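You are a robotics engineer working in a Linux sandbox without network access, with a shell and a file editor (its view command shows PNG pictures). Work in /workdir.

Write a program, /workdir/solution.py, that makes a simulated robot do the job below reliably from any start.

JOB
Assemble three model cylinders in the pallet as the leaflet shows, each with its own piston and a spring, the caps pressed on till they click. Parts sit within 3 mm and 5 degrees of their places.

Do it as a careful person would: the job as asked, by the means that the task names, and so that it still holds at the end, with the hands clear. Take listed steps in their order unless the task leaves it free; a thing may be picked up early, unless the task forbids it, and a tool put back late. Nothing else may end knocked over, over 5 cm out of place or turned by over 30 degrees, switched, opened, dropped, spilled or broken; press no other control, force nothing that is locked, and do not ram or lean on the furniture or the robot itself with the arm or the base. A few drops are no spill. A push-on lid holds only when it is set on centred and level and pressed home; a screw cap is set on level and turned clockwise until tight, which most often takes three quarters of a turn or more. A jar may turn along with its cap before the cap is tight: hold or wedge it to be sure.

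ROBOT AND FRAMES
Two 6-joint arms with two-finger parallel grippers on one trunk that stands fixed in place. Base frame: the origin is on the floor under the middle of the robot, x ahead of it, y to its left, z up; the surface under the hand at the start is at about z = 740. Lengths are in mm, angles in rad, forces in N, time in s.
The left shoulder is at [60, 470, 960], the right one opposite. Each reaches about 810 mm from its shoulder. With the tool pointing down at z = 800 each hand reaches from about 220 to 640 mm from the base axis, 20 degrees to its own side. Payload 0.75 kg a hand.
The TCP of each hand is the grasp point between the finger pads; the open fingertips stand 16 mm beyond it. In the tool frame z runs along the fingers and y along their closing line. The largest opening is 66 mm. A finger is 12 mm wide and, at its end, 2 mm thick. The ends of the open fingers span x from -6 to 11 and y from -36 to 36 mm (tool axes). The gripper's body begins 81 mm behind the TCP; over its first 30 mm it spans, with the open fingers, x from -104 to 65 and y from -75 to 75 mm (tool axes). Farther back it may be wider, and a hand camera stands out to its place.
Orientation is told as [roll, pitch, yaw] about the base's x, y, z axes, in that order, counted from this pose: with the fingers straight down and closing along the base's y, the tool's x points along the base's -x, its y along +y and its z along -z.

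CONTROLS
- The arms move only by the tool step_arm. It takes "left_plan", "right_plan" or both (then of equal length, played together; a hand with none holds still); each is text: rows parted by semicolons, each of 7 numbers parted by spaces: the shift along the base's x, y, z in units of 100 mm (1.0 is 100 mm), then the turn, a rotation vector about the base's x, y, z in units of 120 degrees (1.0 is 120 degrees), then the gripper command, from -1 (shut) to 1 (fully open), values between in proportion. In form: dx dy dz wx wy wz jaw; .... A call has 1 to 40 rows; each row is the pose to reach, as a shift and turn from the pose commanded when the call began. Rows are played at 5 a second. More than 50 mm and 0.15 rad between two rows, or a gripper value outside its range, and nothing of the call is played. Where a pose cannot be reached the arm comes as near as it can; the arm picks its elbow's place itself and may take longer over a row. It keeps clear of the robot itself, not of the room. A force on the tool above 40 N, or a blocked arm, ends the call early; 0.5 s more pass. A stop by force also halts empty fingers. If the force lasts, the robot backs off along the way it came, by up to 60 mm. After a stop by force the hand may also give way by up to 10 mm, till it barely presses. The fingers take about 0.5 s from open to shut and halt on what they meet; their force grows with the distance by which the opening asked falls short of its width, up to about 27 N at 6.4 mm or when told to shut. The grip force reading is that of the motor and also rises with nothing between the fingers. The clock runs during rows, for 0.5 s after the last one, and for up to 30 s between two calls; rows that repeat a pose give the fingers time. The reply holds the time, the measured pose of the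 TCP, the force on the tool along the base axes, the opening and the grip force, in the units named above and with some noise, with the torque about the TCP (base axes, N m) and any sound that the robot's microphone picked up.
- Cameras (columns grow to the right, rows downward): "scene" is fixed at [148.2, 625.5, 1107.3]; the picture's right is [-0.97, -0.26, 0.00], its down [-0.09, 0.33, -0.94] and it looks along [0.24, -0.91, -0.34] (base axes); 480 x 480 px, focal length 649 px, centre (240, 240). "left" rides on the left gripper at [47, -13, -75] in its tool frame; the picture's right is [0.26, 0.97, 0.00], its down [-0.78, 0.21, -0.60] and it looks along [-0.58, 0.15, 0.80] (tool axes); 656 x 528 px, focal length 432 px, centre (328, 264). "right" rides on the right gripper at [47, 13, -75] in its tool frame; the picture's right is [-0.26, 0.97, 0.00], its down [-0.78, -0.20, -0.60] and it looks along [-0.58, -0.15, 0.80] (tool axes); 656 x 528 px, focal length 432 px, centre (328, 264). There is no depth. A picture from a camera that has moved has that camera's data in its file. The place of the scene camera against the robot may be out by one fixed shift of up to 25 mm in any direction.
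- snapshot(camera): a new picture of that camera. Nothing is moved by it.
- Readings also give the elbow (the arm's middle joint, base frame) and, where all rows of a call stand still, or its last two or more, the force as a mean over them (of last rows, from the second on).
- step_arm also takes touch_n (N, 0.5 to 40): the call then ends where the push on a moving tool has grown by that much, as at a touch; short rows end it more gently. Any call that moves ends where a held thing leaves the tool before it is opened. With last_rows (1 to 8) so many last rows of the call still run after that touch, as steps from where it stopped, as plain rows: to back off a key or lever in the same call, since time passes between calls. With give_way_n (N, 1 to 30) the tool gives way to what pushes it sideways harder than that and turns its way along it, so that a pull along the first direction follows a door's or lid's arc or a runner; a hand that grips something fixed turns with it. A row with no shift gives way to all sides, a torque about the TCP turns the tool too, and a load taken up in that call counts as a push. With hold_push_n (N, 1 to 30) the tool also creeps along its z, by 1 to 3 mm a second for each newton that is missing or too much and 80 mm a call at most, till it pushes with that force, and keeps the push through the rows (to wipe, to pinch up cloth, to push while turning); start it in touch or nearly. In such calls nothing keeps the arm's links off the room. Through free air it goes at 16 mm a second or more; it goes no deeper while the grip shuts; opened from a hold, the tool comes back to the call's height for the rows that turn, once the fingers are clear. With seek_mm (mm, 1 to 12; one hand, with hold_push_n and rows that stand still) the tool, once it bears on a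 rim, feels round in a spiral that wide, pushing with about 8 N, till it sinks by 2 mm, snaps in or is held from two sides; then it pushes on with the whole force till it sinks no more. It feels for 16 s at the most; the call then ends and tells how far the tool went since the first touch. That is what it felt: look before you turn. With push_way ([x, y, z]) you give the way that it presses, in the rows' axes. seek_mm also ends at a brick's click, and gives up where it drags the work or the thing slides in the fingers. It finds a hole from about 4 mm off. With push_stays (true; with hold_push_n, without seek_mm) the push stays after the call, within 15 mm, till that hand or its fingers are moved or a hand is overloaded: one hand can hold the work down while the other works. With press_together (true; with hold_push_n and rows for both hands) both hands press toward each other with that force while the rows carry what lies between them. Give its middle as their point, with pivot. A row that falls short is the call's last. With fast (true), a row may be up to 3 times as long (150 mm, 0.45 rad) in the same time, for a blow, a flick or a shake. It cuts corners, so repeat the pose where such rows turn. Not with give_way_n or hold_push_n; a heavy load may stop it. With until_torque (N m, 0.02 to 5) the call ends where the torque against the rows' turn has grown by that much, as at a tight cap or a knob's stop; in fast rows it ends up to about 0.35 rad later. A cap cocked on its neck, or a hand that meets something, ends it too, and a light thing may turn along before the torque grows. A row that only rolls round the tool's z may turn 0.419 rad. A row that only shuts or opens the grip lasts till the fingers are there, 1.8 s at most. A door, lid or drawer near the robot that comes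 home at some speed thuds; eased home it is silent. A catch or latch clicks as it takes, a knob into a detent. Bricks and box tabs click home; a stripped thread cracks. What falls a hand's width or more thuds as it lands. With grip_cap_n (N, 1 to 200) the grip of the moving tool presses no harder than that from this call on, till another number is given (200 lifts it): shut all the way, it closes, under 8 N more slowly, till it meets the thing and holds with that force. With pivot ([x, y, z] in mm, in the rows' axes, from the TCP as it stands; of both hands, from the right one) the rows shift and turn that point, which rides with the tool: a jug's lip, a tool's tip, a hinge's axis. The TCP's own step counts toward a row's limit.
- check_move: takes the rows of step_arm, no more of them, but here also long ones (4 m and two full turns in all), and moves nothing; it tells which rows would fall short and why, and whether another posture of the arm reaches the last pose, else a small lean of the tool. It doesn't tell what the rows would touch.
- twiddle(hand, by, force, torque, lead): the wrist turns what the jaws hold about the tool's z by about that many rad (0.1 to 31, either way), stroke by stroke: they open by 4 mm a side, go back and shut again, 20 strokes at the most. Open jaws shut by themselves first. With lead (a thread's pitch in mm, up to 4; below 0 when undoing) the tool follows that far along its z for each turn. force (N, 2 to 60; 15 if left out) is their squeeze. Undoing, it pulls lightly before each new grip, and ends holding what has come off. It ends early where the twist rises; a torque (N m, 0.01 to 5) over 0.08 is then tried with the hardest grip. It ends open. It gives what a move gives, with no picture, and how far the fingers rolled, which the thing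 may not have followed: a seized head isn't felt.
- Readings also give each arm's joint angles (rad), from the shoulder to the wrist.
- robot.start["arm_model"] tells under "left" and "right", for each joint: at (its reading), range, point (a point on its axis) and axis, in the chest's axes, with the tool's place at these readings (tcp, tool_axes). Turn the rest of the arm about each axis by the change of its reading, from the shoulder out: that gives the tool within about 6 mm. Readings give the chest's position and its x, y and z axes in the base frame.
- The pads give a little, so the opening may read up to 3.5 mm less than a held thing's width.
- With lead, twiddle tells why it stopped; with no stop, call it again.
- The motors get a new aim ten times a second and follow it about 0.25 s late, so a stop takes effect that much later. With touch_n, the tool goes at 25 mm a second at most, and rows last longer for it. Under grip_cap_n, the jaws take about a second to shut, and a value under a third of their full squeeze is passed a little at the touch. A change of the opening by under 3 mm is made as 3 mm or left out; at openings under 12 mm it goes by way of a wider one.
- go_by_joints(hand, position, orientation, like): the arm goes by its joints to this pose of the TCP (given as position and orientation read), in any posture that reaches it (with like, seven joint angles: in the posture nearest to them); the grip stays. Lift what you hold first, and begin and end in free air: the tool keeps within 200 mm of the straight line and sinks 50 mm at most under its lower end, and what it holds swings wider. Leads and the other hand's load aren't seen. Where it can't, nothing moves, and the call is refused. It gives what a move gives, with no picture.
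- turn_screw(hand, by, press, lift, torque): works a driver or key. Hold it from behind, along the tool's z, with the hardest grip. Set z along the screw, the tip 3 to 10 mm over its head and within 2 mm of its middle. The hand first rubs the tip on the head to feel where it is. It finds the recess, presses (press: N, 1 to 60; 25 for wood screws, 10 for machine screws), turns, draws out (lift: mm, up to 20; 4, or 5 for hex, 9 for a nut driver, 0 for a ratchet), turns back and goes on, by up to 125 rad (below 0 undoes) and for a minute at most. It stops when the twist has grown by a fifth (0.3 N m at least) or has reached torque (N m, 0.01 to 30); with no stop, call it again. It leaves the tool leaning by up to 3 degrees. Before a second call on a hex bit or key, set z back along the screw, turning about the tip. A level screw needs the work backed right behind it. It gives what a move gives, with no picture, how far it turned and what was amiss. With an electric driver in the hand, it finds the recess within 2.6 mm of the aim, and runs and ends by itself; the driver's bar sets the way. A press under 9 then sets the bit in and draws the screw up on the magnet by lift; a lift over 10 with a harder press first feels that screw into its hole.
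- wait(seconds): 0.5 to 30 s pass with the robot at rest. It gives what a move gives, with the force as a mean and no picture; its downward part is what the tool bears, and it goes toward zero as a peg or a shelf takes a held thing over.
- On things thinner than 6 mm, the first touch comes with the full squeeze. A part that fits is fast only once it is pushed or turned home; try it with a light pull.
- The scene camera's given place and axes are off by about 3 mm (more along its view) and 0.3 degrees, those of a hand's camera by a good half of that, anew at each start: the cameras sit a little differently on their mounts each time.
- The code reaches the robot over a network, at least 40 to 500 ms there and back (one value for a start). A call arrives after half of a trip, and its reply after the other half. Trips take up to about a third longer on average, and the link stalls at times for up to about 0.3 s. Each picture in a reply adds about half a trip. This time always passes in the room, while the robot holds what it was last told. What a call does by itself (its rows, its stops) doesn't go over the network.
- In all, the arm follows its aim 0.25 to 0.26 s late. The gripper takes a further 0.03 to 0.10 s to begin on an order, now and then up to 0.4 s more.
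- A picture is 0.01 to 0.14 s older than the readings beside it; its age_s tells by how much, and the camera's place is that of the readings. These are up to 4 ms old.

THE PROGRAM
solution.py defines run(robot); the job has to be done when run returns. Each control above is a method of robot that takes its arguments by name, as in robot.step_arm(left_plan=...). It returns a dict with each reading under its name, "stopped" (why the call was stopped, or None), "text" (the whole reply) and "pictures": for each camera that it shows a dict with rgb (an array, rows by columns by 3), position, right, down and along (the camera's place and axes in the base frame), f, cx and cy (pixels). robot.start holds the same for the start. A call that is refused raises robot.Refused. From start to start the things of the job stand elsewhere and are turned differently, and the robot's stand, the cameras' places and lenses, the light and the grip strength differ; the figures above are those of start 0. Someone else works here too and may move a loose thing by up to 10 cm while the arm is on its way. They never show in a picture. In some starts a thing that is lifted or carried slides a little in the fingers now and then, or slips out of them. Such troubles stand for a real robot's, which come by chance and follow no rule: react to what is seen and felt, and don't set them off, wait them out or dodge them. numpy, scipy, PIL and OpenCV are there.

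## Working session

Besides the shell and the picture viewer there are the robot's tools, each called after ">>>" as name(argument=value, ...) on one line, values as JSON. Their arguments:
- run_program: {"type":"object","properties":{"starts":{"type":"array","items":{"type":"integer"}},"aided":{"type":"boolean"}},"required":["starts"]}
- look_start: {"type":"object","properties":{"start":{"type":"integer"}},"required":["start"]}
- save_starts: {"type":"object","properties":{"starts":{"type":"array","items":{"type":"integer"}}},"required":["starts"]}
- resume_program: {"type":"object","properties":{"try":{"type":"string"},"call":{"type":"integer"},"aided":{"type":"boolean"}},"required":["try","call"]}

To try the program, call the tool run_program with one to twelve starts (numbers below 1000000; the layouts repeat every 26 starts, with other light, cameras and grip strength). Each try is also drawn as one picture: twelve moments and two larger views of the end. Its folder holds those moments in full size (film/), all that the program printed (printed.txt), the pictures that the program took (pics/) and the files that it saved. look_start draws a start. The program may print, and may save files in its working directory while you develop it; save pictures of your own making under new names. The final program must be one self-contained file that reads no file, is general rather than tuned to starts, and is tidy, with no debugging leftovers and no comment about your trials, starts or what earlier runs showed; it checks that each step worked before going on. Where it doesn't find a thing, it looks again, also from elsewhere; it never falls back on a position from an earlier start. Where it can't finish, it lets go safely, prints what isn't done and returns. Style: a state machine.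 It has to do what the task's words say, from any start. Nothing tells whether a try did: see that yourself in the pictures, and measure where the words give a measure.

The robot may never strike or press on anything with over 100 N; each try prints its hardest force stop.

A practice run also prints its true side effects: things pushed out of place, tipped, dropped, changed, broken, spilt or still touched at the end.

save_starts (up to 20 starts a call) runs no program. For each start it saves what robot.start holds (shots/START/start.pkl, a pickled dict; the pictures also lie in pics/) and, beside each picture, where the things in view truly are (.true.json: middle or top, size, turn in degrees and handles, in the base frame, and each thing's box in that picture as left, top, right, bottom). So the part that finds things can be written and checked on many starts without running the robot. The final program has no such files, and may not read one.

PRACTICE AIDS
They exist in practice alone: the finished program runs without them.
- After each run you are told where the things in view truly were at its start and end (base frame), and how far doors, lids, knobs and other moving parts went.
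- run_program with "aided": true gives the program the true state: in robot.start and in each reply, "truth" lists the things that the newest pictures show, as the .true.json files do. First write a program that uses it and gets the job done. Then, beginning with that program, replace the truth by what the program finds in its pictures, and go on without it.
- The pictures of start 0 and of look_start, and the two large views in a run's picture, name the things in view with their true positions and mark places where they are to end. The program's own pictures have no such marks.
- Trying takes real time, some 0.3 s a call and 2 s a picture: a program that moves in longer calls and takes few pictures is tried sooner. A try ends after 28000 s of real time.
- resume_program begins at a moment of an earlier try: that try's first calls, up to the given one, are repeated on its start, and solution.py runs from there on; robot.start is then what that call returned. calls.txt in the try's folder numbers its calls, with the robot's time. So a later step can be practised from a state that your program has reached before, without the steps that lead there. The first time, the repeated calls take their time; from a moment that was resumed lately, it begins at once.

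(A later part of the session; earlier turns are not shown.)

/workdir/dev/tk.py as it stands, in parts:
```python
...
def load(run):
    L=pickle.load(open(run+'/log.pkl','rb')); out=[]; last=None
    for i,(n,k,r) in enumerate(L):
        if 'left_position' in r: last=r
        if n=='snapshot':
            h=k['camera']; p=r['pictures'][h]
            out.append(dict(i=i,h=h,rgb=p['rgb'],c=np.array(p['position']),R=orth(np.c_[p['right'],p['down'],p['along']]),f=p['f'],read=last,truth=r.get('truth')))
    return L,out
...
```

```bash
cd /workdir && cat src/b_vision.py
```

```text
# ---------------------------------------------------------------- pictures

TIP = np.array([3.5, 0.0, 15.9])        # middle of the fingertips' ends, in the tool frame


def finger_edges(gap):
    """The fingers' outline in the tool frame; the last column tells the brighter side."""
    edges = []
    for sign in (1, -1):
        def at(x, out, z):
            return np.array([x, sign * (gap / 2 + out), z])
        edges += [line(at(7.0, 0, 15.9), at(0.0, 0, 15.9), 0.9, -sign),
                  line(at(-2.1, 0.2, 13.9), at(-16, 4.02, -25), 1.7, -sign),
                  line(at(8.8, 3.4, 13.7), at(14.75, 15.4, -15), 1.3, sign)]
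    return np.vstack(edges)


class Picture:
    """One hand camera picture, with its edges and colours."""

    def __init__(self, shot):
        self.f, self.centre = shot["f"], np.array([shot["cx"], shot["cy"]]) - 0.5
        self.rgb = cv2.GaussianBlur(np.asarray(shot["rgb"], np.float32), (0, 0), 0.7)
        self.size = np.array(self.rgb.shape[1::-1])
        self.tone = 12 * np.sqrt(self.rgb + 25)
        self.free = np.ones(self.rgb.shape[:2], np.float32)
        self.fields, self.tints = {}, {}

    def project(self, camera, points):
        local = carry_back(camera, points)
        depth = np.maximum(local[..., 2:], 1.0)
        return self.centre + self.f * local[..., :2] / depth, local[..., 2]

    def normals(self, camera, points, tangents):
        """Pixels, the curve's normals there, and pixels gained per mm of a point's shift."""
        pixels, depth = self.project(camera, points)
        along = unit(self.project(camera, points + 0.1 * tangents)[0] - pixels)
        normal = np.c_[along[:, 1], -along[:, 0]]
        pull = np.c_[normal * self.f, -((pixels - self.centre) * normal).sum(1)]
        return pixels, normal, pull / np.maximum(depth, 1.0)[:, None] @ camera[:3, :3].T

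    def hide_fingers(self, mount, gap):
        hidden = np.zeros(self.rgb.shape[:2], np.uint8)
        corners = np.array([[8.4, 0, 16], [8.4, 2.5, 16], [13.5, 13, -9], [27, 24, -38],
                            [10, 60, -55], [-23, 6, -45], [-1.4, 0, 16]]) + [0, gap / 2, 0]
        for sign in (1, -1):
            cv2.fillPoly(hidden, [np.int32(self.project(mount, corners * [1, sign, 1])[0])], 1)
        self.free = 1 - cv2.dilate(hidden, np.ones((7, 7), np.uint8)).astype(np.float32)
        self.free[:3] = self.free[-3:] = self.free[:, :3] = self.free[:, -3:] = 0

    def pick(self, image, pixels):
        whole = np.clip(np.rint(pixels), 0, self.size - 1).astype(np.int32)
        return image[whole[..., 1], whole[..., 0]]

    def field(self, blur):
        """Edge direction as a doubled angle, of length 1 on a clear edge, and the free area."""
        if blur not in self.fields:
            tone = cv2.GaussianBlur(self.tone, (0, 0), 0.5 + blur / 4)
            dx, dy = (cv2.Sobel(tone, -1, a, 1 - a) / 8 for a in (1, 0))
            xx, xy, yy = (dx * dx).sum(2), (dx * dy).sum(2), (dy * dy).sum(2)
            floor = 3.0 + 4 * np.median(xx + yy)
            field = np.dstack([xx - yy, 2 * xy]) * (self.free / (xx + yy + floor))[..., None]
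            self.fields[blur] = np.dstack([cv2.GaussianBlur(field, (0, 0), blur), self.free])
        return self.fields[blur]

    def tint(self, colour):
        """1 where the picture has this colour."""
        if not self.tints:
            red, green, blue = np.moveaxis(self.rgb + 4, 2, 0)
            top, low = self.rgb.max(2) + 4, self.rgb.min(2) + 4
            light = np.percentile(top[self.free > 0], 90)
            plain = low > 0.66 * top
            self.tints = {
                "red": (red > 1.7 * green) & (red > 1.6 * blue) & (green < 1.45 * blue) & (red > 60),
                "black": (top < 0.42 * light) & (top - low < 24),
                "silver": plain & (top > 0.42 * light),
                "wire": (low > 0.55 * top) & (top > 0.3 * light),
                "cyan": (blue > 1.45 * red) & (green > 1.25 * red) & (blue > 0.5 * light),
                "blue": (blue > 1.25 * red) & (blue > 1.15 * green),
                "green": (green > 1.2 * red) & (green > 1.2 * blue)}
        return self.tints[colour] * self.free

    def edges(self, pixels, normal, span, brighter=None):
        """Where the best edge within span pixels lies along each normal, and how strong it is."""
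        steps = np.arange(-span - 1, span + 1.01, 0.5)
        path = pixels[:, None] + steps[None, :, None] * normal[:, None]
        along = np.c_[-normal[:, 1], normal[:, 0]][:, None]
        profile = 0
        for offset in (-1.5, 0, 1.5):
            where = (path + offset * along).astype(np.float32)
            profile = profile + cv2.remap(self.rgb, where[..., 0], where[..., 1], cv2.INTER_LINEAR,
                                          borderMode=cv2.BORDER_REPLICATE) / 3
        slope = profile[:, 2:] - profile[:, :-2]
        if brighter is None:
            strength = np.linalg.norm(slope, axis=2)
        else:
            strength = np.maximum(0, slope.sum(2) * brighter[:, None]) / 1.7
        before, here, after, steps = strength[:, :-2], strength[:, 1:-1], strength[:, 2:], steps[2:-2]
        merit = ((here >= before) & (here > after)) * np.sqrt(here) * np.exp(-(steps / span) ** 2)
        best = np.arange(len(pixels)), merit.argmax(1)
        bend = np.minimum(before[best] - 2 * here[best] + after[best], -1e-6)
        offset = steps[best[1]] + np.clip(0.25 * (before[best] - after[best]) / bend, -0.3, 0.3)
        return pixels + offset[:, None] * normal, here[best] * (merit[best] > 0)

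    def scores(self, camera, curve, face, colour, shifts, blur):
        """How well an outline (and the colour of a face) fits at each of some shifts."""
        middle = shifts.mean(0)
        normal = self.normals(camera, curve[:, :3] + middle, curve[:, 3:6])[1]
        double = np.c_[normal[:, 0] ** 2 - normal[:, 1] ** 2, 2 * normal[:, 0] * normal[:, 1]]
        moved = (shifts @ camera[:3, :3]).astype(np.float32)[:, None]

        def pixels(points):
            local = carry_back(camera, points).astype(np.float32) + moved
            return self.centre + self.f * local[..., :2] / np.maximum(local[..., 2:], 1)

        found, weight = self.pick(self.field(blur), pixels(curve[:, :3])), curve[:, 6]
        seen = found[..., 2] @ weight
        score = (found[..., :2] * double).sum(2) @ weight / np.maximum(seen, 0.6 * weight.sum())
        if colour and len(face):
            spots = pixels(face)
            share = (self.pick(self.tint(colour), spots).sum(1)
                     / np.maximum(self.pick(self.free, spots).sum(1), 1))
            score = score * np.clip(share / 0.6, 0, 1)
        return score

    def fit_mount(self, given, gap):
        """The camera's true place on the hand, from the fingers' outline, or None."""
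        edges = finger_edges(gap)
        twist, spread = np.zeros(6), np.array([3, 3, 4, 0.005, 0.005, 0.005])
        for span in (22, 12, 6, 3):
            pixels, normal, _ = self.normals(nudged(given, twist), edges[:, :3], edges[:, 3:6])
            found, strength = self.edges(pixels, normal, span, edges[:, 6])

            def misfit(scaled):
                seen = self.project(nudged(given, scaled * spread), edges[:, :3])[0]
                return np.r_[((seen - found) * normal).sum(1)[strength > 6], scaled]
            result = least_squares(misfit, twist / spread, loss="soft_l1", f_scale=0.3)
            twist = result.x * spread
        return nudged(given, twist) if (np.abs(result.fun) < 0.6).sum() > 0.7 * len(edges) else None


# ---------------------------------------------------------------- what is known of the room

RESTING = np.array([30, 30, 0.1, 0.001, 0.001, 0.0])
SEEN = 0.3                              # least score of a thing that is where it is looked for


class Thing:
    """A part, tray or pallet. Its pose is kept in the frame of its holder, if it has one."""

    def __init__(self, name, shape, world):
        self.name, self.shape = name, shape
        self.local, self.holder = None, None
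        self.slot = world.enrol(self, np.zeros(6))

    def correct(self, change):
        if self.local is not None:
            self.local = nudged(self.local, change)

    def pose(self):
        return self.local if self.holder is None else self.holder.pose() @ self.local

    def place(self):
        return self.pose()[:3, 3]

    def sensitivity(self, size):
        """The thing's twist per unit of each of the filter's states."""
        matrix = np.zeros((6, size))
        if self.holder is None:
            matrix[:, self.slot] = np.eye(6)
            return matrix
        holder = self.holder.pose()
        matrix[:, self.slot] = both(holder[:3, :3])
        return matrix + lever(self.place() - holder[:3, 3]) @ self.holder.sensitivity(size)


class World:
    """A Kalman filter over the arms' errors and the things' poses."""

    def __init__(self):
        self.members, self.things = [], []
        self.cov = np.zeros((0, 0))

    def enrol(self, member, spread):
        first = len(self.cov)
        self.cov = np.pad(self.cov, (0, len(spread)))
        slot = np.arange(first, len(self.cov))
        self.cov[slot, slot] = np.square(spread)
        self.members.append(member)
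        return slot

    def add(self, name, shape):
        self.things.append(Thing(name, shape, self))
        return self.things[-1]

    def known(self):
        return [thing for thing in self.things if thing.local is not None]

    def put(self, thing, local, spread, holder=None):
        """Starts a thing's pose afresh."""
        thing.local, thing.holder = local, holder
        self.cov[thing.slot, :] = self.cov[:, thing.slot] = 0
        self.loosen(thing.slot, spread)

    def loosen(self, slot, spread):
        self.cov[slot, slot] += np.square(spread)

    def relative(self, thing, arm):
        """The thing's twist as the hand sees it, per unit of each state."""
        size = len(self.cov)
        return (thing.sensitivity(size)
                - lever(thing.place() - arm.pose()[:3, 3]) @ arm.sensitivity(size))

    def doubt(self, thing, arm):
        matrix = self.relative(thing, arm)
        return np.sqrt(np.maximum(np.diag(matrix @ self.cov @ matrix.T), 0))

    def outline(self, picture, camera, shape, pose, others=(), pixels_apart=7.0):
        """A shape's outline in its own frame, less what it or other things hide."""
        eye = carry_back(pose, camera[:3, 3])
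        step = pixels_apart * np.linalg.norm(eye) / picture.f
        curve = np.vstack(shape.outline(eye, step))
        march = np.r_[0.9, 1.8, np.arange(3, 45, 2.0), np.arange(45, 120, 3.5)]
        rays = curve[:, None, :3] + march[:, None] * unit(eye - curve[:, None, :3])
        shown = ~shape.solid(rays[:, :24], -0.35).any(1)
        rays = carry(pose, rays)
        for other in others:
            near = np.linalg.norm(rays[:, ::4] - other.place(), axis=2).min(1) < other.shape.reach + 8
            if near.any():
                shown[near] &= ~other.shape.solid(carry_back(other.pose(), rays[near]), 0.7).any(1)
        return curve[shown]

    def match(self, picture, camera, shape, pose, shifts, turns, blur, others=()):
        """The best of the pose's shifted and turned copies, and its score."""
        curve = self.outline(picture, camera, shape, shifted(pose, shifts.mean(0)), others, 9.0)
        best = (pose, 0.0)
        for vector in turns if len(curve) > 5 else ():
            trial = nudged(pose, np.r_[0, 0, 0, vector])
            placed = np.c_[carry(trial, curve[:, :3]), curve[:, 3:6] @ trial[:3, :3].T, curve[:, 6]]
            score = picture.scores(camera, placed, carry(trial, shape.face), shape.colour, shifts, blur)
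            if score.max() > best[1]:
                best = (shifted(trial, shifts[score.argmax()]), float(score.max()))
        return best

    def in_view(self, picture, camera, shape, pose):
        """The share of a shape's outline that lies in the free part of the picture."""
        curve = np.vstack(shape.outline(carry_back(pose, camera[:3, 3]), 4.0))
        pixels, depth = picture.project(camera, carry(pose, curve[:, :3]))
        return float(np.mean(picture.pick(picture.free, pixels) * (depth > 40) * (depth < 520)))

    def fit(self, picture, arm, guesses, span=4.0):
        """Takes in a picture. guesses maps each thing to use to its rough pose in it."""
        camera = arm.camera()
        curves, pixels = {}, {}
        for thing, guess in guesses.items():
            others = [other for other in self.known() if other is not thing]
            curve = self.outline(picture, camera, thing.shape, guess, others)
            where = picture.normals(camera, carry(guess, curve[:, :3]), curve[:, 3:6] @ guess[:3, :3].T)
            shown = picture.pick(picture.free, where[0]) > 0
            if shown.sum() > 5:
                curves[thing], pixels[thing] = curve[shown], (where[0][shown], where[1][shown])
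        size = len(self.cov)
        total, agreed = np.zeros(size), {}
        weights = np.zeros((size, size))
        spans = [span * 0.7 ** k for k in range(8) if span * 0.7 ** k > 2.2] + [2.2, 2.0, 1.6]
        for stage, span in enumerate(spans if curves else ()):
            found = {thing: picture.edges(*pixels[thing], span) for thing in curves}
            for again in range(3):
                weights, pull = np.zeros((size, size)), np.zeros(size)
                for thing, curve in curves.items():
                    pose, (edge, strength) = thing.pose(), found[thing]
                    points = carry(pose, curve[:, :3])
                    seen, normal, gain = picture.normals(arm.camera(), points, curve[:, 3:6] @ pose[:3, :3].T)
                    miss = ((edge - seen) * normal).sum(1)
                    doubtful = ((edge - pixels[thing][0]) * normal).sum(1) if stage + again == 0 else miss
                    weight = (curve[:, 6] * strength ** 2 / (strength ** 2 + 36)
                              / (1 + (3.5 * doubtful / span) ** 2) / 0.9 ** 2)
                    rows = np.c_[gain, np.cross(points - pose[:3, 3], gain)]
                    matrix = self.relative(thing, arm)
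                    weights += matrix.T @ (rows.T @ (rows * weight[:, None])) @ matrix
                    pull += matrix.T @ (rows.T @ (weight * miss))
                    agreed[thing] = float(np.mean((np.abs(miss) < 0.9) & (strength > 3)))
                    if again == 2:
                        pixels[thing] = (seen, normal)
                step = np.linalg.solve(np.eye(size) + self.cov @ weights,
                                       self.cov @ (pull + weights @ total)) - total
                for member in self.members:
                    member.correct(step[member.slot])
                total += step
        cov = np.linalg.solve(np.eye(size) + self.cov @ weights, self.cov)
        self.cov = (cov + cov.T) / 2
        return agreed
```

```bash
cd /workdir && cat dev/base.py dev/tk.py dev/mont.py
```

```text
import numpy as np, pickle, time
from scipy.spatial.transform import Rotation as Ro
np.set_printoptions(suppress=True,precision=2,linewidth=200)
R0=np.diag([-1.,1,-1])
LOG=[]
def rot(o): return Ro.from_euler('xyz',o).as_matrix()@R0
def rv(v): return Ro.from_rotvec(v).as_matrix()
def orth(A):
    u,s,v=np.linalg.svd(A); return u@v
SH={'left':np.array([60,470,960.]),'right':np.array([60,-470,960.])}
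def aim(h,p,lean,dyaw=0):
    yaw=np.arctan2(p[1]-SH[h][1],p[0]-SH[h][0])
    return Ro.from_euler('z',yaw+dyaw).as_matrix()@Ro.from_euler('y',-np.radians(lean)).as_matrix()@R0
IDX=[0,1,3,4,5,6]
class Kin:
    def __init__(s,start,h):
        m=start['arm_model'][h]; C=np.array(start['chest axes']).T; c=np.array(start['chest position'])
        C=np.eye(3); c=np.array([0,0,960.])
        s.q0=np.array(m['at'])[IDX]; s.P=np.array(m['point'])[IDX]@C.T+c; A=np.array(m['axis'])[IDX]@C.T; s.A=A/np.linalg.norm(A,axis=1)[:,None]
        s.p0=C@np.array(m['tcp'])+c; s.R0=orth(C@np.array(m['tool_axes']).T); s.rng=np.array(m['range'])[IDX]
    def fk(s,q,jac=False):
        R=np.eye(3); t=np.zeros(3); ax=[]; pt=[]
        for a,p,d in zip(s.A,s.P,q-s.q0):
            ax.append(R@a); pt.append(R@p+t); Q=rv(a*d); t=t+R@(p-Q@p); R=R@Q
        p=R@s.p0+t
        if not jac: return p,R@s.R0
        ax=np.array(ax); return p,R@s.R0,np.vstack([np.cross(ax,p-np.array(pt)).T,ax.T])
    def ik(s,p,R,q):
        q=q.copy()
        for i in range(50):
            p1,R1,J=s.fk(q,True); e=np.r_[p-p1,200*Ro.from_matrix(R@R1.T).as_rotvec()]; J=J*np.array([1,1,1,200,200,200])[:,None]
            if np.abs(e).max()<1e-3: break
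            d=np.linalg.solve(J.T@J+1*np.eye(6),J.T@e); q+=d*min(1,.3/np.abs(d).max())
        return q
HH=('left','right')
class B:
    def __init__(s,robot):
        s.r=robot; s.last=robot.start; s.jaw={'left':1,'right':1}; LOG.append(('start',{},robot.start))
        s.K={h:Kin(robot.start,h) for h in HH}
        s.cmd={h:(np.array(robot.start[h+'_position']),R0.copy()) for h in HH}
    def call(s,n,**k):
        r=getattr(s.r,n)(**k)
        r=dict(r); r['cmd']=dict(s.cmd); LOG.append((n,k,r))
        if 'left_position' in r: s.last=r
        return r
    def pose(s,h): return np.array(s.last[h+'_position']),rot(s.last[h+'_orientation'])
    def q(s,h): return s.K[h].ik(*s.pose(h),np.array(s.last[h+'_joint angles'])[IDX])
    def qc(s,h): return s.K[h].ik(*s.cmd[h],np.array(s.last[h+'_joint angles'])[IDX])
    def play(s,plans,**k):
        n=max(len(v) for v in plans.values()); a={}
        for h,ps in plans.items():
            ps=list(ps)+[ps[-1]]*(n-len(ps)); p0,Rc=s.cmd[h]
            a[h+'_plan']='; '.join(' '.join('%.6f'%v for v in [*((p-p0)/100),*(Ro.from_matrix(R@Rc.T).as_rotvec()/np.radians(120)),s.jaw[h]]) for p,R in ps)
            s.cmd[h]=ps[-1]
        return s.call('step_arm',**a,**k)
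    def line(s,h,p,R,step=30):
        p0,Rc=s.cmd[h]; p=np.array(p,float); w=Ro.from_matrix(R@Rc.T).as_rotvec()
        n=int(max(1,np.ceil(np.linalg.norm(p-p0)/step),np.ceil(np.linalg.norm(w)/0.1)))
        return [(p0+(p-p0)*f,rv(w*f)@Rc) for f in np.arange(1,n+1)/n]
    def go(s,h,p,R,**k): return s.play({h:s.line(h,p,R)},**k)
    def goq(s,qs,**k): return s.play({h:[s.K[h].fk(q) for q in v] for h,v in qs.items()},**k)
    def snap(s,h): return s.call('snapshot',camera=h)
    def save(s): pickle.dump(LOG,open('log.pkl','wb'))
import numpy as np, pickle, cv2
from scipy.spatial.transform import Rotation as Ro
from scipy.optimize import least_squares
from scipy import ndimage as ndi
np.set_printoptions(suppress=True,precision=2,linewidth=200)
R0=np.diag([-1.,1,-1])
def rot(o): return Ro.from_euler('xyz',o).as_matrix()@R0
def rv(v): return Ro.from_rotvec(v).as_matrix()
def orth(A):
    u,s,v=np.linalg.svd(A); return u@v
def load(run):
    L=pickle.load(open(run+'/log.pkl','rb')); out=[]; last=None
    for i,(n,k,r) in enumerate(L):
        if 'left_position' in r: last=r
        if n=='snapshot':
            h=k['camera']; p=r['pictures'][h]
            out.append(dict(i=i,h=h,rgb=p['rgb'],c=np.array(p['position']),R=orth(np.c_[p['right'],p['down'],p['along']]),f=p['f'],read=last,truth=r.get('truth')))
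    return L,out
def proj(P,R,c,f=431.9):
    q=(P-c)@R
    return np.stack([328+f*q[...,0]/q[...,2],264+f*q[...,1]/q[...,2]],-1)-0.5,q[...,2]
def circ(x,y,z,r,n=60):
    a=np.linspace(0,2*np.pi,n); return np.c_[x+r*np.cos(a),y+r*np.sin(a),np.full(n,z)]
def rect(x,y,z,a,b):
    P=np.array([[-a,-b],[a,-b],[a,b],[-a,b],[-a,-b]])/2
    Q=np.vstack([np.linspace(P[i],P[i+1],30) for i in range(4)])
    return np.c_[Q+[x,y],np.full(len(Q),z)]
def draw(rgb,curves,R,c,sc=1,col=(255,255,0)):
    im=cv2.resize(rgb,None,fx=sc,fy=sc,interpolation=cv2.INTER_CUBIC)
    for P in curves:
        u,z=proj(P,R,c); u=(u+.5)*sc-.5
        for i in range(len(u)-1):
            if z[i]>20 and z[i+1]>20 and np.abs(u[i:i+2]).max()<5000:
                cv2.line(im,tuple(np.int32(u[i]*16).tolist()),tuple(np.int32(u[i+1]*16).tolist()),col,1,cv2.LINE_AA,4)
    return im
def grid(ims,cols,out):
    while len(ims)%cols: ims.append(ims[0]*0)
    cv2.imwrite(out,np.vstack([np.hstack(ims[i:i+cols]) for i in range(0,len(ims),cols)])[:,:,::-1])
def prep(rgb): return cv2.GaussianBlur(rgb.astype(np.float32),(0,0),0.6)
def profiles(img,u,n,R,step=0.5):
    s=np.arange(-R-1,R+1.01,step); t=np.c_[-n[:,1],n[:,0]]; acc=0
    for k in(-1.5,0,1.5):
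        X=(u[:,None]+k*t[:,None]+s[None,:,None]*n[:,None]).astype(np.float32)
        acc=acc+cv2.remap(img,X[...,0],X[...,1],cv2.INTER_LINEAR,borderMode=cv2.BORDER_REPLICATE)
    return s,acc/3
def search(img,u,n,R,sig=None,pol=None):
    s,p=profiles(img,u,n,R)
    g=(p[:,2:]-p[:,:-2]); s=s[1:-1]
    if pol is None: m=np.linalg.norm(g,axis=2)
    else: m=np.maximum(0,g.sum(2)*np.asarray(pol).reshape(-1,1))/1.73
    pk=(m[:,1:-1]>=m[:,:-2])&(m[:,1:-1]>m[:,2:])
    sc=np.where(pk,np.sqrt(m[:,1:-1])*np.exp(-s[1:-1]**2/2/(sig or R*.7)**2),0)
    k=sc.argmax(1)+1; i=np.arange(len(u)); a,b,c=m[i,k-1],m[i,k],m[i,k+1]
    d=s[k]+.5*.5*(a-c)/np.minimum(a-2*b+c,-1e-6)
    return d,np.where(sc.max(1)>0,b,0)
def seg(a,b,step=3):
    a=np.array(a,float);b=np.array(b,float); L=np.linalg.norm(b-a); n=max(2,int(L/step))
    return a+(b-a)*((np.arange(n)+.5)/n)[:,None],np.tile((b-a)/L,(n,1))
def normals(P,T,R,c):
    u,z=proj(P,R,c); t=proj(P+.1*T,R,c)[0]-u; t/=np.linalg.norm(t,axis=1)[:,None]+1e-12
    return u,np.c_[t[:,1],-t[:,0]],z
MOUNT={'left':(orth(np.array([[0.2562,0.9666,0],[-0.7757,0.2055,-0.5967],[-0.5768,0.153,0.8025]]).T),np.array([47.18,-12.5,-75.07])),
 'right':(orth(np.array([[-0.2562,0.9666,0],[-0.7757,-0.2055,-0.5967],[-0.5768,-0.153,0.8025]]).T),np.array([47.13,12.5,-75.67]))}
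def flines(gap):
    out=[]
    for sg in(1,-1):
        y=gap/2
        A=np.array([8.37,sg*y,15.9]);B=np.array([-1.4,sg*y,15.9]);C=np.array([-16,sg*(y+4.02),-25])
        D=np.array([8.37,sg*(y+2.5),15.9]);E=np.array([14.75,sg*(y+15.4),-15])
        out+=[(A+(B-A)*.15,A+(B-A)*.85,-sg,8),(B+(C-B)*.05,C,-sg,25),(D+(E-D)*.07,E,sg,25)]
    return out
def fit_mount(rgb,h,gap=66):
    im=prep(rgb); P=[];T=[];pol=[]
    for a,b,p,n in flines(gap):
        P.append(a+(b-a)*np.linspace(0,1,n)[:,None]);T.append(np.tile((b-a)/np.linalg.norm(b-a),(n,1)));pol+=[p]*n
    P=np.vstack(P);T=np.vstack(T); x=np.zeros(6); cam=lambda v:(rv(v[3:]/100)@MOUNT[h][0],MOUNT[h][1]+v[:3])
    for Rg in[20,12,6,3]:
        u,n,z=normals(P,T,*cam(x)); d,m=search(im,u,n,Rg,pol=pol); e=u+d[:,None]*n; ok=m>6
        x=least_squares(lambda v:np.r_[((proj(P,*cam(v))[0]-e)*n).sum(1)[ok],v/[1.5,1.5,2,.26,.26,.26]*.5],x,loss='soft_l1',f_scale=.3).x
    return cam(x)
def fmask(mount,gap):
    m=np.zeros((528,656),np.uint8)
    for sg in(1,-1):
        y=gap/2
        Q=np.array([[8.4,y,16],[8.4,y+2.5,16],[14.75+6,y+15.4+13,-46],[10,y+60,-55],[-16-7,y+6,-45],[-1.4,y,16]])*[1,sg,1]
        cv2.fillPoly(m,[np.int32(proj(Q,*mount)[0])],1)
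    return cv2.dilate(m,np.ones((11,11),np.uint8))>0
def carc(x,y,z,r,step=2.5):
    n=int(max(12,2*np.pi*r/step)); a=np.arange(n)*2*np.pi/n
    return np.c_[x+r*np.cos(a),y+r*np.sin(a),np.full(n,z)],np.c_[-np.sin(a),np.cos(a),0*a]
def crect(x,y,z,a,b,n=30):
    C=np.array([[x-a/2,y-b/2,z],[x+a/2,y-b/2,z],[x+a/2,y+b/2,z],[x-a/2,y+b/2,z],[x-a/2,y-b/2,z]]); f=((np.arange(n)+.5)/n)[:,None]
    return np.vstack([C[i]+(C[i+1]-C[i])*f for i in range(4)]),np.vstack([np.tile((C[i+1]-C[i])/np.linalg.norm(C[i+1]-C[i]),(n,1)) for i in range(4)])
def rectify(rgb,R,c,x0,y0,z,a,b,k=4):
    Y,X=np.meshgrid(y0+b/2-(np.arange(int(b*k))+.5)/k,x0+a/2-(np.arange(int(a*k))+.5)/k)
    u,zz=proj(np.stack([X,Y,0*X+z],-1),R,c); u=u.astype(np.float32)
    return cv2.remap(rgb,u[...,0],u[...,1],cv2.INTER_CUBIC)
import sys
from PIL import Image, ImageDraw
def mont(files,out,cols=3,scale=1.0,crop=None):
    ims=[Image.open(f).convert('RGB') for f in files]
    if crop: ims=[i.crop(crop) for i in ims]
    w=int(max(i.width for i in ims)*scale);h=int(max(i.height for i in ims)*scale)
    M=Image.new('RGB',(w*cols,h*((len(ims)+cols-1)//cols)))
    for k,(i,f) in enumerate(zip(ims,files)):
        i=i.resize((int(i.width*scale),int(i.height*scale)),Image.LANCZOS)
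        ImageDraw.Draw(i).text((3,3),f.split('/')[-1],fill=(255,255,0))
        M.paste(i,(k%cols*w,k//cols*h))
    M.save(out)
if __name__=='__main__':
    a=sys.argv[1:]; crop=None
    if ',' in a[3]: crop=tuple(map(int,a.pop(3).split(',')))
    mont(a[3:],a[0],int(a[1]),float(a[2]),crop)
```

```bash
cd /workdir && cat dev/e2.py dev/e3.py && ls shots/9 shots/9/pics runs/007_start9 && cat shots/9/pics/000_left.true.json | head -c 3000
```

```text
def run(robot):
    b=B(robot); rng=np.random.default_rng(0)
    try:
        P={'left':np.array([400,160,850.]),'right':np.array([378,-170,850.])}
        b.play({h:b.line(h,P[h],aim(h,P[h],10)) for h in HH})
        q0={h:b.qc(h) for h in HH}
        A=np.array([6,14,-7,5,5,5])/1000
        pats={'none':[0,0],'fast':[(-1)**i*1.5*(1-i/12) for i in range(13)],'fastbig':[(-1)**i*3*(1-i/12) for i in range(13)],'slow':[(-1)**(i//2)*1.6*(1-(i//2)/8) for i in range(17)],'fast2':[(-1)**i*2.5*(1-i/24) for i in range(25)],'slow2':[(-1)**(i//2)*1.6*(1-(i//2)/14) for i in range(29)],'slow3':[(-1)**(i//2)*(1.6-1.1*(i//2)/9) for i in range(20)]+[0]}
        for name,pat in pats.items():
            E={h:[] for h in HH}; X={h:[] for h in HH}
            for k in range(10):
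                d=rng.uniform(-.02,.02,6)
                b.goq({h:[q0[h]+d] for h in HH})
                b.goq({h:[q0[h]+d+A*a for a in pat] for h in HH})
                for h in HH: E[h].append((b.qc(h)-b.q(h))*1000); X[h].append(b.cmd[h][0]-b.pose(h)[0])
            for h in HH: print(name,h,np.mean(E[h],0).round(1),np.std(E[h],0).round(1),np.std(X[h],0))
        print(b.call('check_move',right_plan='0 0 0.1 0 0 0 1; 3 0 0 0 0 0 1')['text'])
        P={'left':np.array([430,290,870.]),'right':np.array([440,-270,880.])}
        b.play({h:b.line(h,P[h],aim(h,P[h],0)) for h in HH})
        for j in [1,.6,.2,-.2,-.5,-.75,-1]:
            for h in HH: b.jaw[h]=j
            b.play({h:[b.cmd[h]]*4 for h in HH})
            print(j,b.last['left_finger_gap'],b.last['right_finger_gap'],b.last['left_finger_force'],b.last['right_finger_force'])
            for h in HH: b.snap(h)
    finally:
        b.save()
def run(robot):
    b=B(robot); rng=np.random.default_rng(1)
    A=np.array([6,14,-7,5,5,5])/1000; pat=[(-1)**(i//2)*(1.6-1.1*(i//2)/9) for i in range(20)]+[0]
    try:
        def look(h,t,dist,lean,dy,dith):
            t=np.array(t,float); R=aim(h,t,lean,dy)
            p=t+R@(np.array([47,0,-75])-np.array([47,0,-75])*0)*0-R@np.array([-0.42,0,0.9])*(dist-95)
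            q=b.K[h].ik(p,R,b.qc(h)); 
            if q[2]<0.25 or np.linalg.norm(b.K[h].fk(q)[0]-p)>1: print('skip',h,t,dist,lean); return
            b.go(h,p,R)
            if dith: b.goq({h:[q+A*a for a in pat]})
            b.snap(h)
        for h in ['right','left']:
            T={'right':[(378,-140,764),(378,-200,764),(378,-80,764),(373,-385,755),(373,-330,755),(370,20,760)],'left':[(373,105,755),(400,160,760),(350,50,755),(378,-80,764),(360,0,755),(378,-100,764)]}[h]
            for t in T:
                for k in range(5):
                    look(h,t,rng.uniform(150,300),rng.uniform(-10,25),rng.uniform(-.8,.3)*(1 if h=='right' else -1),k%2)
            p=np.array([330,330. if h=='left' else -330,950]); b.go(h,p,aim(h,p,0))
    finally:
        b.save()
runs/007_start9:
calls.txt
film
film.png
log.pkl
pics
printed.txt
solution.py

shots/9:
pics
start.pkl

shots/9/pics:
000_left.json
000_left.png
000_left.true.json
000_right.json
000_right.png
000_right.true.json
000_scene.json
000_scene.png
000_scene.true.json
{"time_s": 0.0, "things": [{"name": "wide-bore body", "centre": [405.0, 50.0, 757.0], "size": [40.0, 40.0, 25.0], "yaw": 90.0, "tilt": 0, "foot_top_z": [745.0, 770.0], "box": [195, 53, 252, 116]}, {"name": "wide piston", "centre": [338.0, 105.0, 754.0], "size": [20.0, 20.0, 19.0], "yaw": 90.0, "tilt": 0, "foot_top_z": [745.0, 764.0], "box": [294, 0, 322, 15]}, {"name": "return spring", "centre": [338.0, -440.0, 751.0], "size": [16.0, 16.0, 12.0], "yaw": 90.0, "tilt": 0, "foot_top_z": [745.0, 756.0]}, {"name": "narrow-bore body", "centre": [405.0, 160.0, 757.0], "size": [40.0, 40.0, 25.0], "yaw": 90.0, "tilt": 0, "foot_top_z": [745.0, 770.0], "box": [336, 79, 388, 139]}, {"name": "narrow piston", "centre": [338.0, 50.0, 754.0], "size": [16.0, 16.0, 19.0],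 "yaw": 90.0, "tilt": 0, "foot_top_z": [745.0, 764.0]}, {"name": "return spring", "centre": [338.0, -330.0, 751.0], "size": [16.0, 16.0, 12.0], "yaw": 90.0, "tilt": 0, "foot_top_z": [745.0, 756.0]}, {"name": "wide-bore body", "centre": [405.0, 105.0, 757.0], "size": [40.0, 40.0, 25.0], "yaw": 90.0, "tilt": 0, "foot_top_z": [745.0, 770.0], "box": [268, 67, 320, 128]}, {"name": "wide piston", "centre": [338.0, 160.0, 754.0], "size": [20.0, 20.0, 19.0], "yaw": 90.0, "tilt": 0, "foot_top_z": [745.0, 764.0], "box": [368, 0, 395, 30]}, {"name": "return spring", "centre": [338.0, -385.0, 751.0], "size": [16.0, 16.0, 12.0], "yaw": 90.0, "tilt": 0, "foot_top_z": [745.0, 756.0]}, {"name": "cylinder cap", "centre": [405.0, -385.0, 759.0], "size": [40.0, 40.0, 9.0], "yaw": 90.0, "tilt": 0, "foot_top_z": [755.0, 764.0]}, {"name": "cylinder cap", "centre": [405.0, -440.0, 759.0], "size": [40.0, 40.0, 9.0], "yaw": 90.0, "tilt": 0, "foot_top_z": [755.0, 764.0]}, {"name": "cylinder cap", "centre": [405.0, -330.0, 759.0], "size": [40.0, 40.0, 9.0], "yaw": 90.0, "tilt": 0, "foot_top_z": [755.0, 764.0]}, {"name": "blue parts tray", "centre": [373.0, 105.0, 746.0], "size": [185.0, 150.0, 12.0], "yaw": -90.0, "tilt": 0, "foot_top_z": [740.0, 752.0], "box": [174, 0, 439, 160]}, {"name": "assembly pallet", "centre": [378.0, -140.0, 752.0], "size": [224.0, 100.0, 24.0], "yaw": -90.0, "tilt": 0, "foot_top_z": [740.0, 764.0], "box": [0, 0, 128, 94]}, {"name": "upper coils", "centre": [338.0, -330.0, 759.0], "moves": "slides", "axis": [0.0, 0.0, -1.0], "now": 0.0, "shut_open": [0.0, 8.0]}, {"name": "leaflet", "centre": [597.0, -118.0, 873.0], "size": [420.0, 193.0, 265.0], "yaw": -95.0, "tilt": 0, "foot_top_z": [740.0, 1005.0], "box": [0, 188, 274, 528]}]}
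```

```bash
cd /workdir && ls runs/007_start9/pics | head -130 | tr '\n' ' '; python3 - <<'E'
import pickle
L=pickle.load(open('runs/007_start9/log.pkl','rb'))
print(L[1][2]['text'])
print(L[0][2].keys())
print(L[0][2]['arm_model'])
E
```

```text
000_left.json 000_left.png 000_right.json 000_right.png 000_scene.json 000_scene.png 002_right.json 002_right.png 006_right.json 006_right.png 008_right.json 008_right.png 012_right.json 012_right.png 014_right.json 014_right.png 016_right.json 016_right.png 020_right.json 020_right.png 023_right.json 023_right.png 027_right.json 027_right.png 029_right.json 029_right.png 031_right.json 031_right.png 035_right.json 035_right.png 038_right.json 038_right.png 042_right.json 042_right.png 044_right.json 044_right.png 046_right.json 046_right.png 051_right.json 051_right.png 053_right.json 053_right.png 057_right.json 057_right.png 059_right.json 059_right.png 062_right.json 062_right.png 066_right.json 066_right.png 068_right.json 068_right.png 072_right.json 072_right.png 074_right.json 074_right.png 077_right.json 077_right.png 081_right.json 081_right.png 083_right.json 083_right.png 087_right.json 087_right.png 089_right.json 089_right.png 093_left.json 093_left.png 097_left.json 097_left.png 099_left.json 099_left.png 103_left.json 103_left.png 105_left.json 105_left.png 107_left.json 107_left.png 111_left.json 111_left.png 113_left.json 113_left.png 117_left.json 117_left.png 119_left.json 119_left.png 121_left.json 121_left.png 125_left.json 125_left.png 127_left.json 127_left.png 130_left.json 130_left.png 133_left.json 133_left.png 135_left.json 135_left.png 139_left.json 139_left.png 142_left.json 142_left.png 144_left.json 144_left.png 146_left.json 146_left.png 150_left.json 150_left.png 152_left.json 152_left.png 156_left.json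 156_left.png 158_left.json 158_left.png 160_left.json 160_left.png 164_left.json 164_left.png 166_left.json 166_left.png 170_left.json 170_left.png 172_left.json 172_left.png t: 2.1
left_position: [335.2, 113.4, 1036.3]
left_orientation: [0.019, 0.014, -0.002]
left_force: [-0.4, -0.2, 0.4]
left_moment: [-0.01, 0.03, -0.02]
left_finger_gap: 65.9
left_finger_force: 0.0
left_joint angles: [0.915, 0.337, 0.0, 1.19, 0.0, 1.637, 0.911]
left_elbow: [155.1, 347.0, 1223.0]
right_position: [282.8, -156.4, 857.8]
right_orientation: [-0.004, -0.398, 0.168]
right_force: [0.2, 0.7, 1.8]
right_moment: [-0.02, 0.02, 0.01]
right_finger_gap: 65.9
right_finger_force: 0.1
right_joint angles: [1.119, 0.183, 0.0, 2.126, -0.538, 0.668, 1.351]
right_elbow: [110.0, -368.0, 1244.0]
right joints allow a turn about the tool's z of: [1.571, -4.363]
chest position: [-0.1, -0.1, 960.1]
chest axes: [[1.0, 0.0, 0.0], [0.0, 1.0, 0.0], [0.0, 0.0, 1.0]]
dict_keys(['stopped', 'text', 't', 'left_position', 'left_orientation', 'left_force', 'left_moment', 'left_finger_gap', 'left_finger_force', 'left_joint angles', 'left_elbow', 'right_position', 'right_orientation', 'right_force', 'right_moment', 'right_finger_gap', 'right_finger_force', 'right_joint angles', 'right_elbow', 'chest position', 'chest axes', 'truth', 'pictures', 'arm_model'])
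{'left': {'at': [0.91385, 0.33772, 0.00017, 1.19101, -0.00017, 1.63712, 0.91141], 'range': [[-3.05433, 3.05433], [-1.81514, 1.22173], [0.0, 0.0], [0.03491, 3.10669], [-3.05433, 3.05433], [-1.8326, 2.19911], [-3.05433, 3.05433]], 'point': [[60.0, 470.0, -48.0], [60.0, 470.0, 0.0], [60.0, 470.0, 0.0], [155.0, 346.8, 263.3], [277.0, 188.6, 271.7], [338.1, 109.4, 275.9], [336.5, 111.5, 171.2]], 'axis': [[0.0, 0.0, -1.0], [0.7919, 0.6107, 0.0], [0.0, 0.0, 0.0], [0.7919, 0.6107, 0.0], [-0.6101, 0.7912, -0.0421], [0.7919, 0.6107, 0.0002], [0.0146, -0.0193, 0.9997]], 'slides': [False, False, False, False, False, False, False], 'tcp': [335.2, 113.3, 76.2], 'tool_axes': [[-0.9999, 0.0015, 0.0139], [0.0018, 0.9998, 0.0193], [-0.0138, 0.0193, -0.9997]]}, 'right': {'at': [0.88279, 0.16127, 0.0, 1.37462, 0.00105, 1.62682, 0.87755], 'range': [[-3.05433, 3.05433], [-1.81514, 1.22173], [0.0, 0.0], [0.03491, 3.10669], [-3.05433, 3.05433], [-1.8326, 2.19911], [-3.05433, 3.05433]], 'point': [[60.0, -470.0, -48.1], [60.0, -470.0, 0.0], [60.0, -470.0, 0.0], [127.9, -387.4, 286.5], [254.8, -233.0, 293.5], [318.3, -155.8, 297.0], [316.8, -157.4, 192.3]], 'axis': [[0.0, 0.0, 1.0], [-0.7725, 0.635, 0.0], [0.0, 0.0, 0.0], [-0.7725, 0.635, 0.0], [0.6346, 0.772, 0.0349], [-0.7725, 0.635, 0.001], [-0.0142, -0.0157, -0.9998]], 'slides': [False, False, False, False, False, False, False], 'tcp': [315.6, -158.9, 97.3], 'tool_axes': [[-0.9999, -0.0044, 0.0135], [-0.0046, 0.9999, -0.0157], [-0.0134, -0.0157, -0.9998]]}}
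```

```bash
cd /workdir && mkdir -p /tmp/v && python3 dev/mont.py /tmp/v/m.png 2 1.0 runs/007_start9/pics/012_right.png runs/007_start9/pics/046_right.png runs/007_start9/pics/097_left.png start0/pics/000_scene.png
```

```text
(no output)
```

View /tmp/v/m.png

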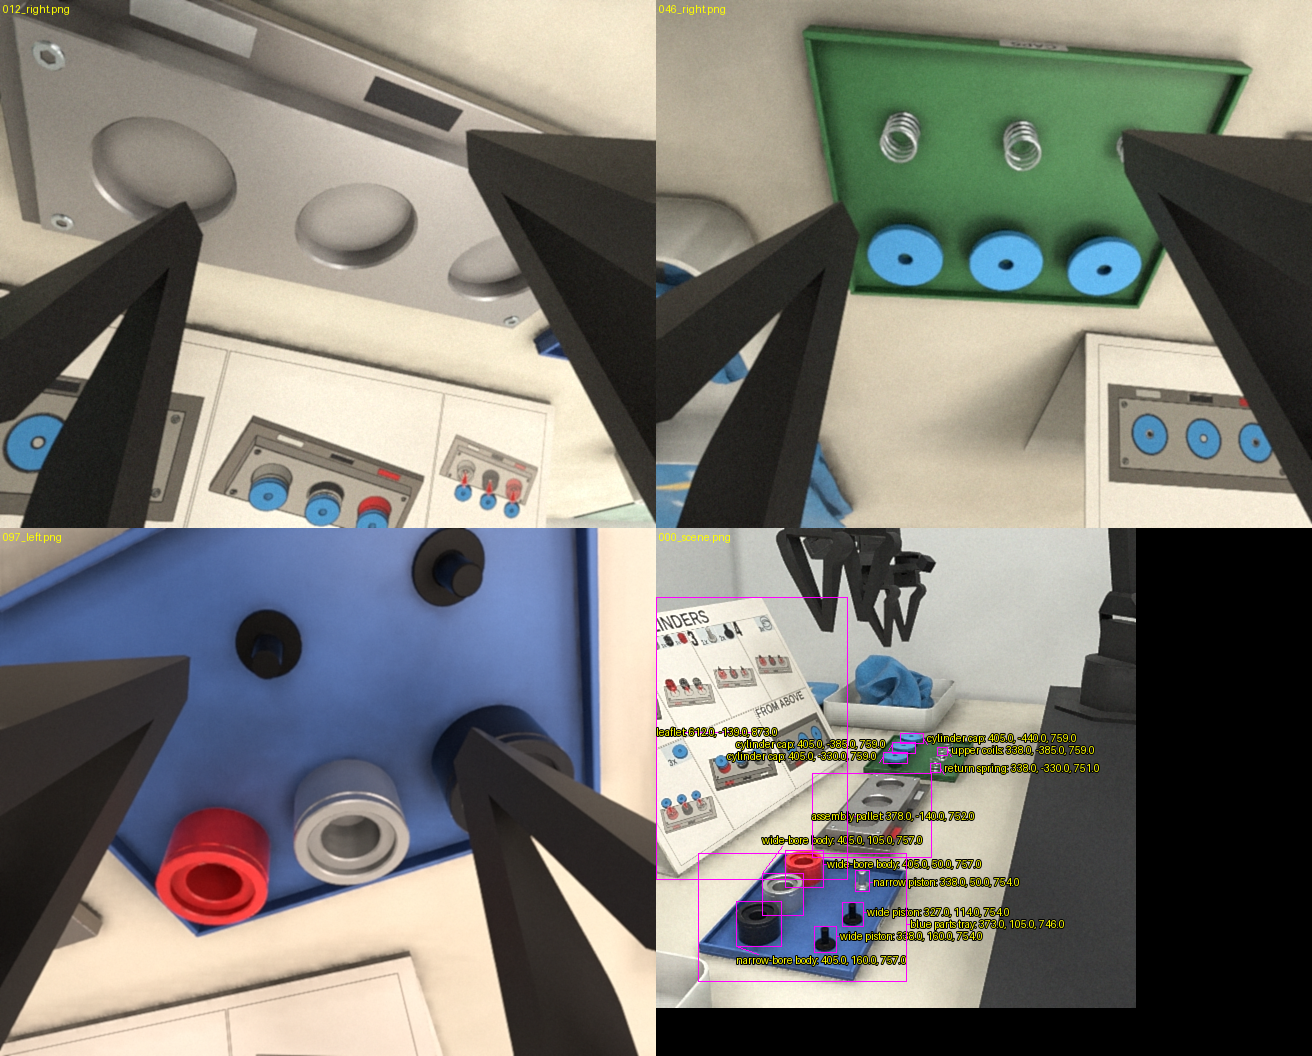

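```bash
cd /workdir && ls runs/007_start9/film; python3 - <<'E'
import pickle, json, numpy as np
L=pickle.load(open('runs/007_start9/log.pkl','rb'))
r=L[1][2]
print({k:v for k,v in r.items() if k not in('text','truth','pictures','cmd')})
p=L[2][2]['pictures']['right']; print({k:v for k,v in p.items() if k!='rgb'}, L[2][2].keys())
for s in range(26):
    T={}
    for c in('scene','left','right'):
        for t in json.load(open(f'shots/{s}/pics/000_{c}.true.json'))['things']: T.setdefault(t['name'],t)
    p=T.get('assembly pallet'); l=T.get('leaflet')
    S=pickle.load(open(f'shots/{s}/start.pkl','rb'))
    print(s,p and p['centre'],l and (l['centre'],l['yaw'],l['size']),S['left_position'],S['right_position'])
E
```

```text
00_0s.png
01_23s.png
02_37s.png
03_59s.png
04_79s.png
05_101s.png
06_114s.png
07_139s.png
08_169s.png
09_201s.png
10_224s.png
11_257s.png
{'stopped': None, 't': 2.1, 'left_position': [335.2, 113.4, 1036.3], 'left_orientation': [0.019, 0.014, -0.002], 'left_force': [-0.4, -0.2, 0.4], 'left_moment': [-0.01, 0.03, -0.02], 'left_finger_gap': 65.9, 'left_finger_force': 0.0, 'left_joint angles': [0.915, 0.337, 0.0, 1.19, 0.0, 1.637, 0.911], 'left_elbow': [155.1, 347.0, 1223.0], 'right_position': [282.8, -156.4, 857.8], 'right_orientation': [-0.004, -0.398, 0.168], 'right_force': [0.2, 0.7, 1.8], 'right_moment': [-0.02, 0.02, 0.01], 'right_finger_gap': 65.9, 'right_finger_force': 0.1, 'right_joint angles': [1.119, 0.183, 0.0, 2.126, -0.538, 0.668, 1.351], 'right_elbow': [110.0, -368.0, 1244.0], "right joints allow a turn about the tool's z of": [1.571, -4.363], 'chest position': [-0.1, -0.1, 960.1], 'chest axes': [[1.0, 0.0, 0.0], [0.0, 1.0, 0.0], [0.0, 0.0, 1.0]]}
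{'position': array([ 209.3, -156. ,  908.7]), 'right': array([0.0702, 0.9929, 0.0966]), 'down': array([ 0.5076, -0.1189,  0.8533]), 'along': array([ 0.8587, -0.0108, -0.5124]), 'f': 431.9, 'cx': 328.0, 'cy': 264.0, 'age_s': 0.1} dict_keys(['stopped', 'text', 'taken', 'truth', 'pictures', 'cmd'])
0 [378.0, -140.0, 752.0] ([612.0, -139.0, 873.0], -97.0, [420.0, 193.0, 265.0]) [331.3, 125.0, 1049.7] [372.0, -187.9, 982.5]
1 [378.0, -90.0, 752.0] ([585.0, -93.0, 873.0], -85.0, [420.0, 193.0, 265.0]) [330.7, 126.3, 1036.8] [390.9, -142.1, 954.5]
2 [378.0, -90.0, 752.0] None [312.9, 166.2, 1084.1] [269.0, -105.8, 1074.2]
3 [378.0, -40.0, 752.0] None [394.8, 276.1, 1005.5] [282.5, -58.8, 1046.9]
4 [428.0, -190.0, 752.0] None [344.6, 74.1, 979.8] [434.7, -321.1, 979.3]
5 [428.0, -40.0, 752.0] None [317.5, 155.8, 1049.4] [342.2, -84.9, 1030.2]
6 [378.0, -40.0, 752.0] None [334.4, 251.3, 1077.3] [340.4, -88.9, 1019.6]
7 [378.0, -90.0, 752.0] ([645.0, -112.0, 873.0], -84.0, [420.0, 193.0, 265.0]) [330.9, 125.7, 1019.6] [388.7, -149.6, 977.6]
8 [428.0, -40.0, 752.0] None [339.1, 243.8, 999.8] [340.1, -91.5, 1029.1]
9 [378.0, -140.0, 752.0] ([597.0, -118.0, 873.0], -95.0, [420.0, 193.0, 265.0]) [335.2, 113.4, 1036.2] [315.6, -158.9, 1057.3]
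10 [478.0, -40.0, 752.0] None [303.0, 183.3, 1077.4] [341.3, -84.8, 985.3]
11 [378.0, -140.0, 752.0] ([634.0, -123.0, 873.0], -89.0, [420.0, 193.0, 265.0]) [343.9, 79.3, 1016.3] [317.4, -155.2, 1053.4]
12 [428.0, -90.0, 752.0] None [316.2, 158.9, 1050.6] [370.3, -191.6, 1026.1]
13 [378.0, -90.0, 752.0] None [312.5, 166.4, 1080.2] [337.4, -101.7, 1024.9]
14 [378.0, -90.0, 752.0] None [309.7, 172.5, 1063.2] [325.6, -137.5, 1052.7]
15 [378.0, -190.0, 752.0] None [344.5, 79.6, 1037.2] [366.5, -276.2, 1027.4]
16 [378.0, -140.0, 752.0] ([581.0, -167.0, 873.0], -93.0, [420.0, 193.0, 265.0]) [335.6, 111.4, 997.9] [323.0, -143.5, 1028.8]
17 [478.0, -90.0, 752.0] None [325.7, 138.5, 1017.0] [328.9, -127.7, 1007.3]
18 [428.0, -190.0, 752.0] None [348.7, 51.8, 997.7] [358.2, -214.6, 1024.3]
19 [378.0, -90.0, 752.0] None [322.7, 144.9, 1052.1] [276.3, -83.1, 1052.0]
20 [428.0, -40.0, 752.0] ([633.0, -59.0, 873.0], -89.0, [420.0, 193.0, 265.0]) [317.7, 155.4, 1061.0] [341.9, -83.0, 996.8]
21 [378.0, -140.0, 752.0] None [346.2, 71.0, 1013.6] [382.2, -254.5, 1053.0]
22 [378.0, -140.0, 752.0] None [340.2, 94.0, 1006.3] [373.9, -184.7, 986.6]
23 [378.0, -40.0, 752.0] None [314.7, 161.8, 1057.1] [278.0, -74.1, 954.4]
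24 [378.0, -40.0, 752.0] None [458.9, 343.0, 1011.8] [281.8, -62.8, 1057.5]
25 [378.0, -140.0, 752.0] None [281.1, 66.7, 1042.9] [264.3, -116.5, 1085.0]
```

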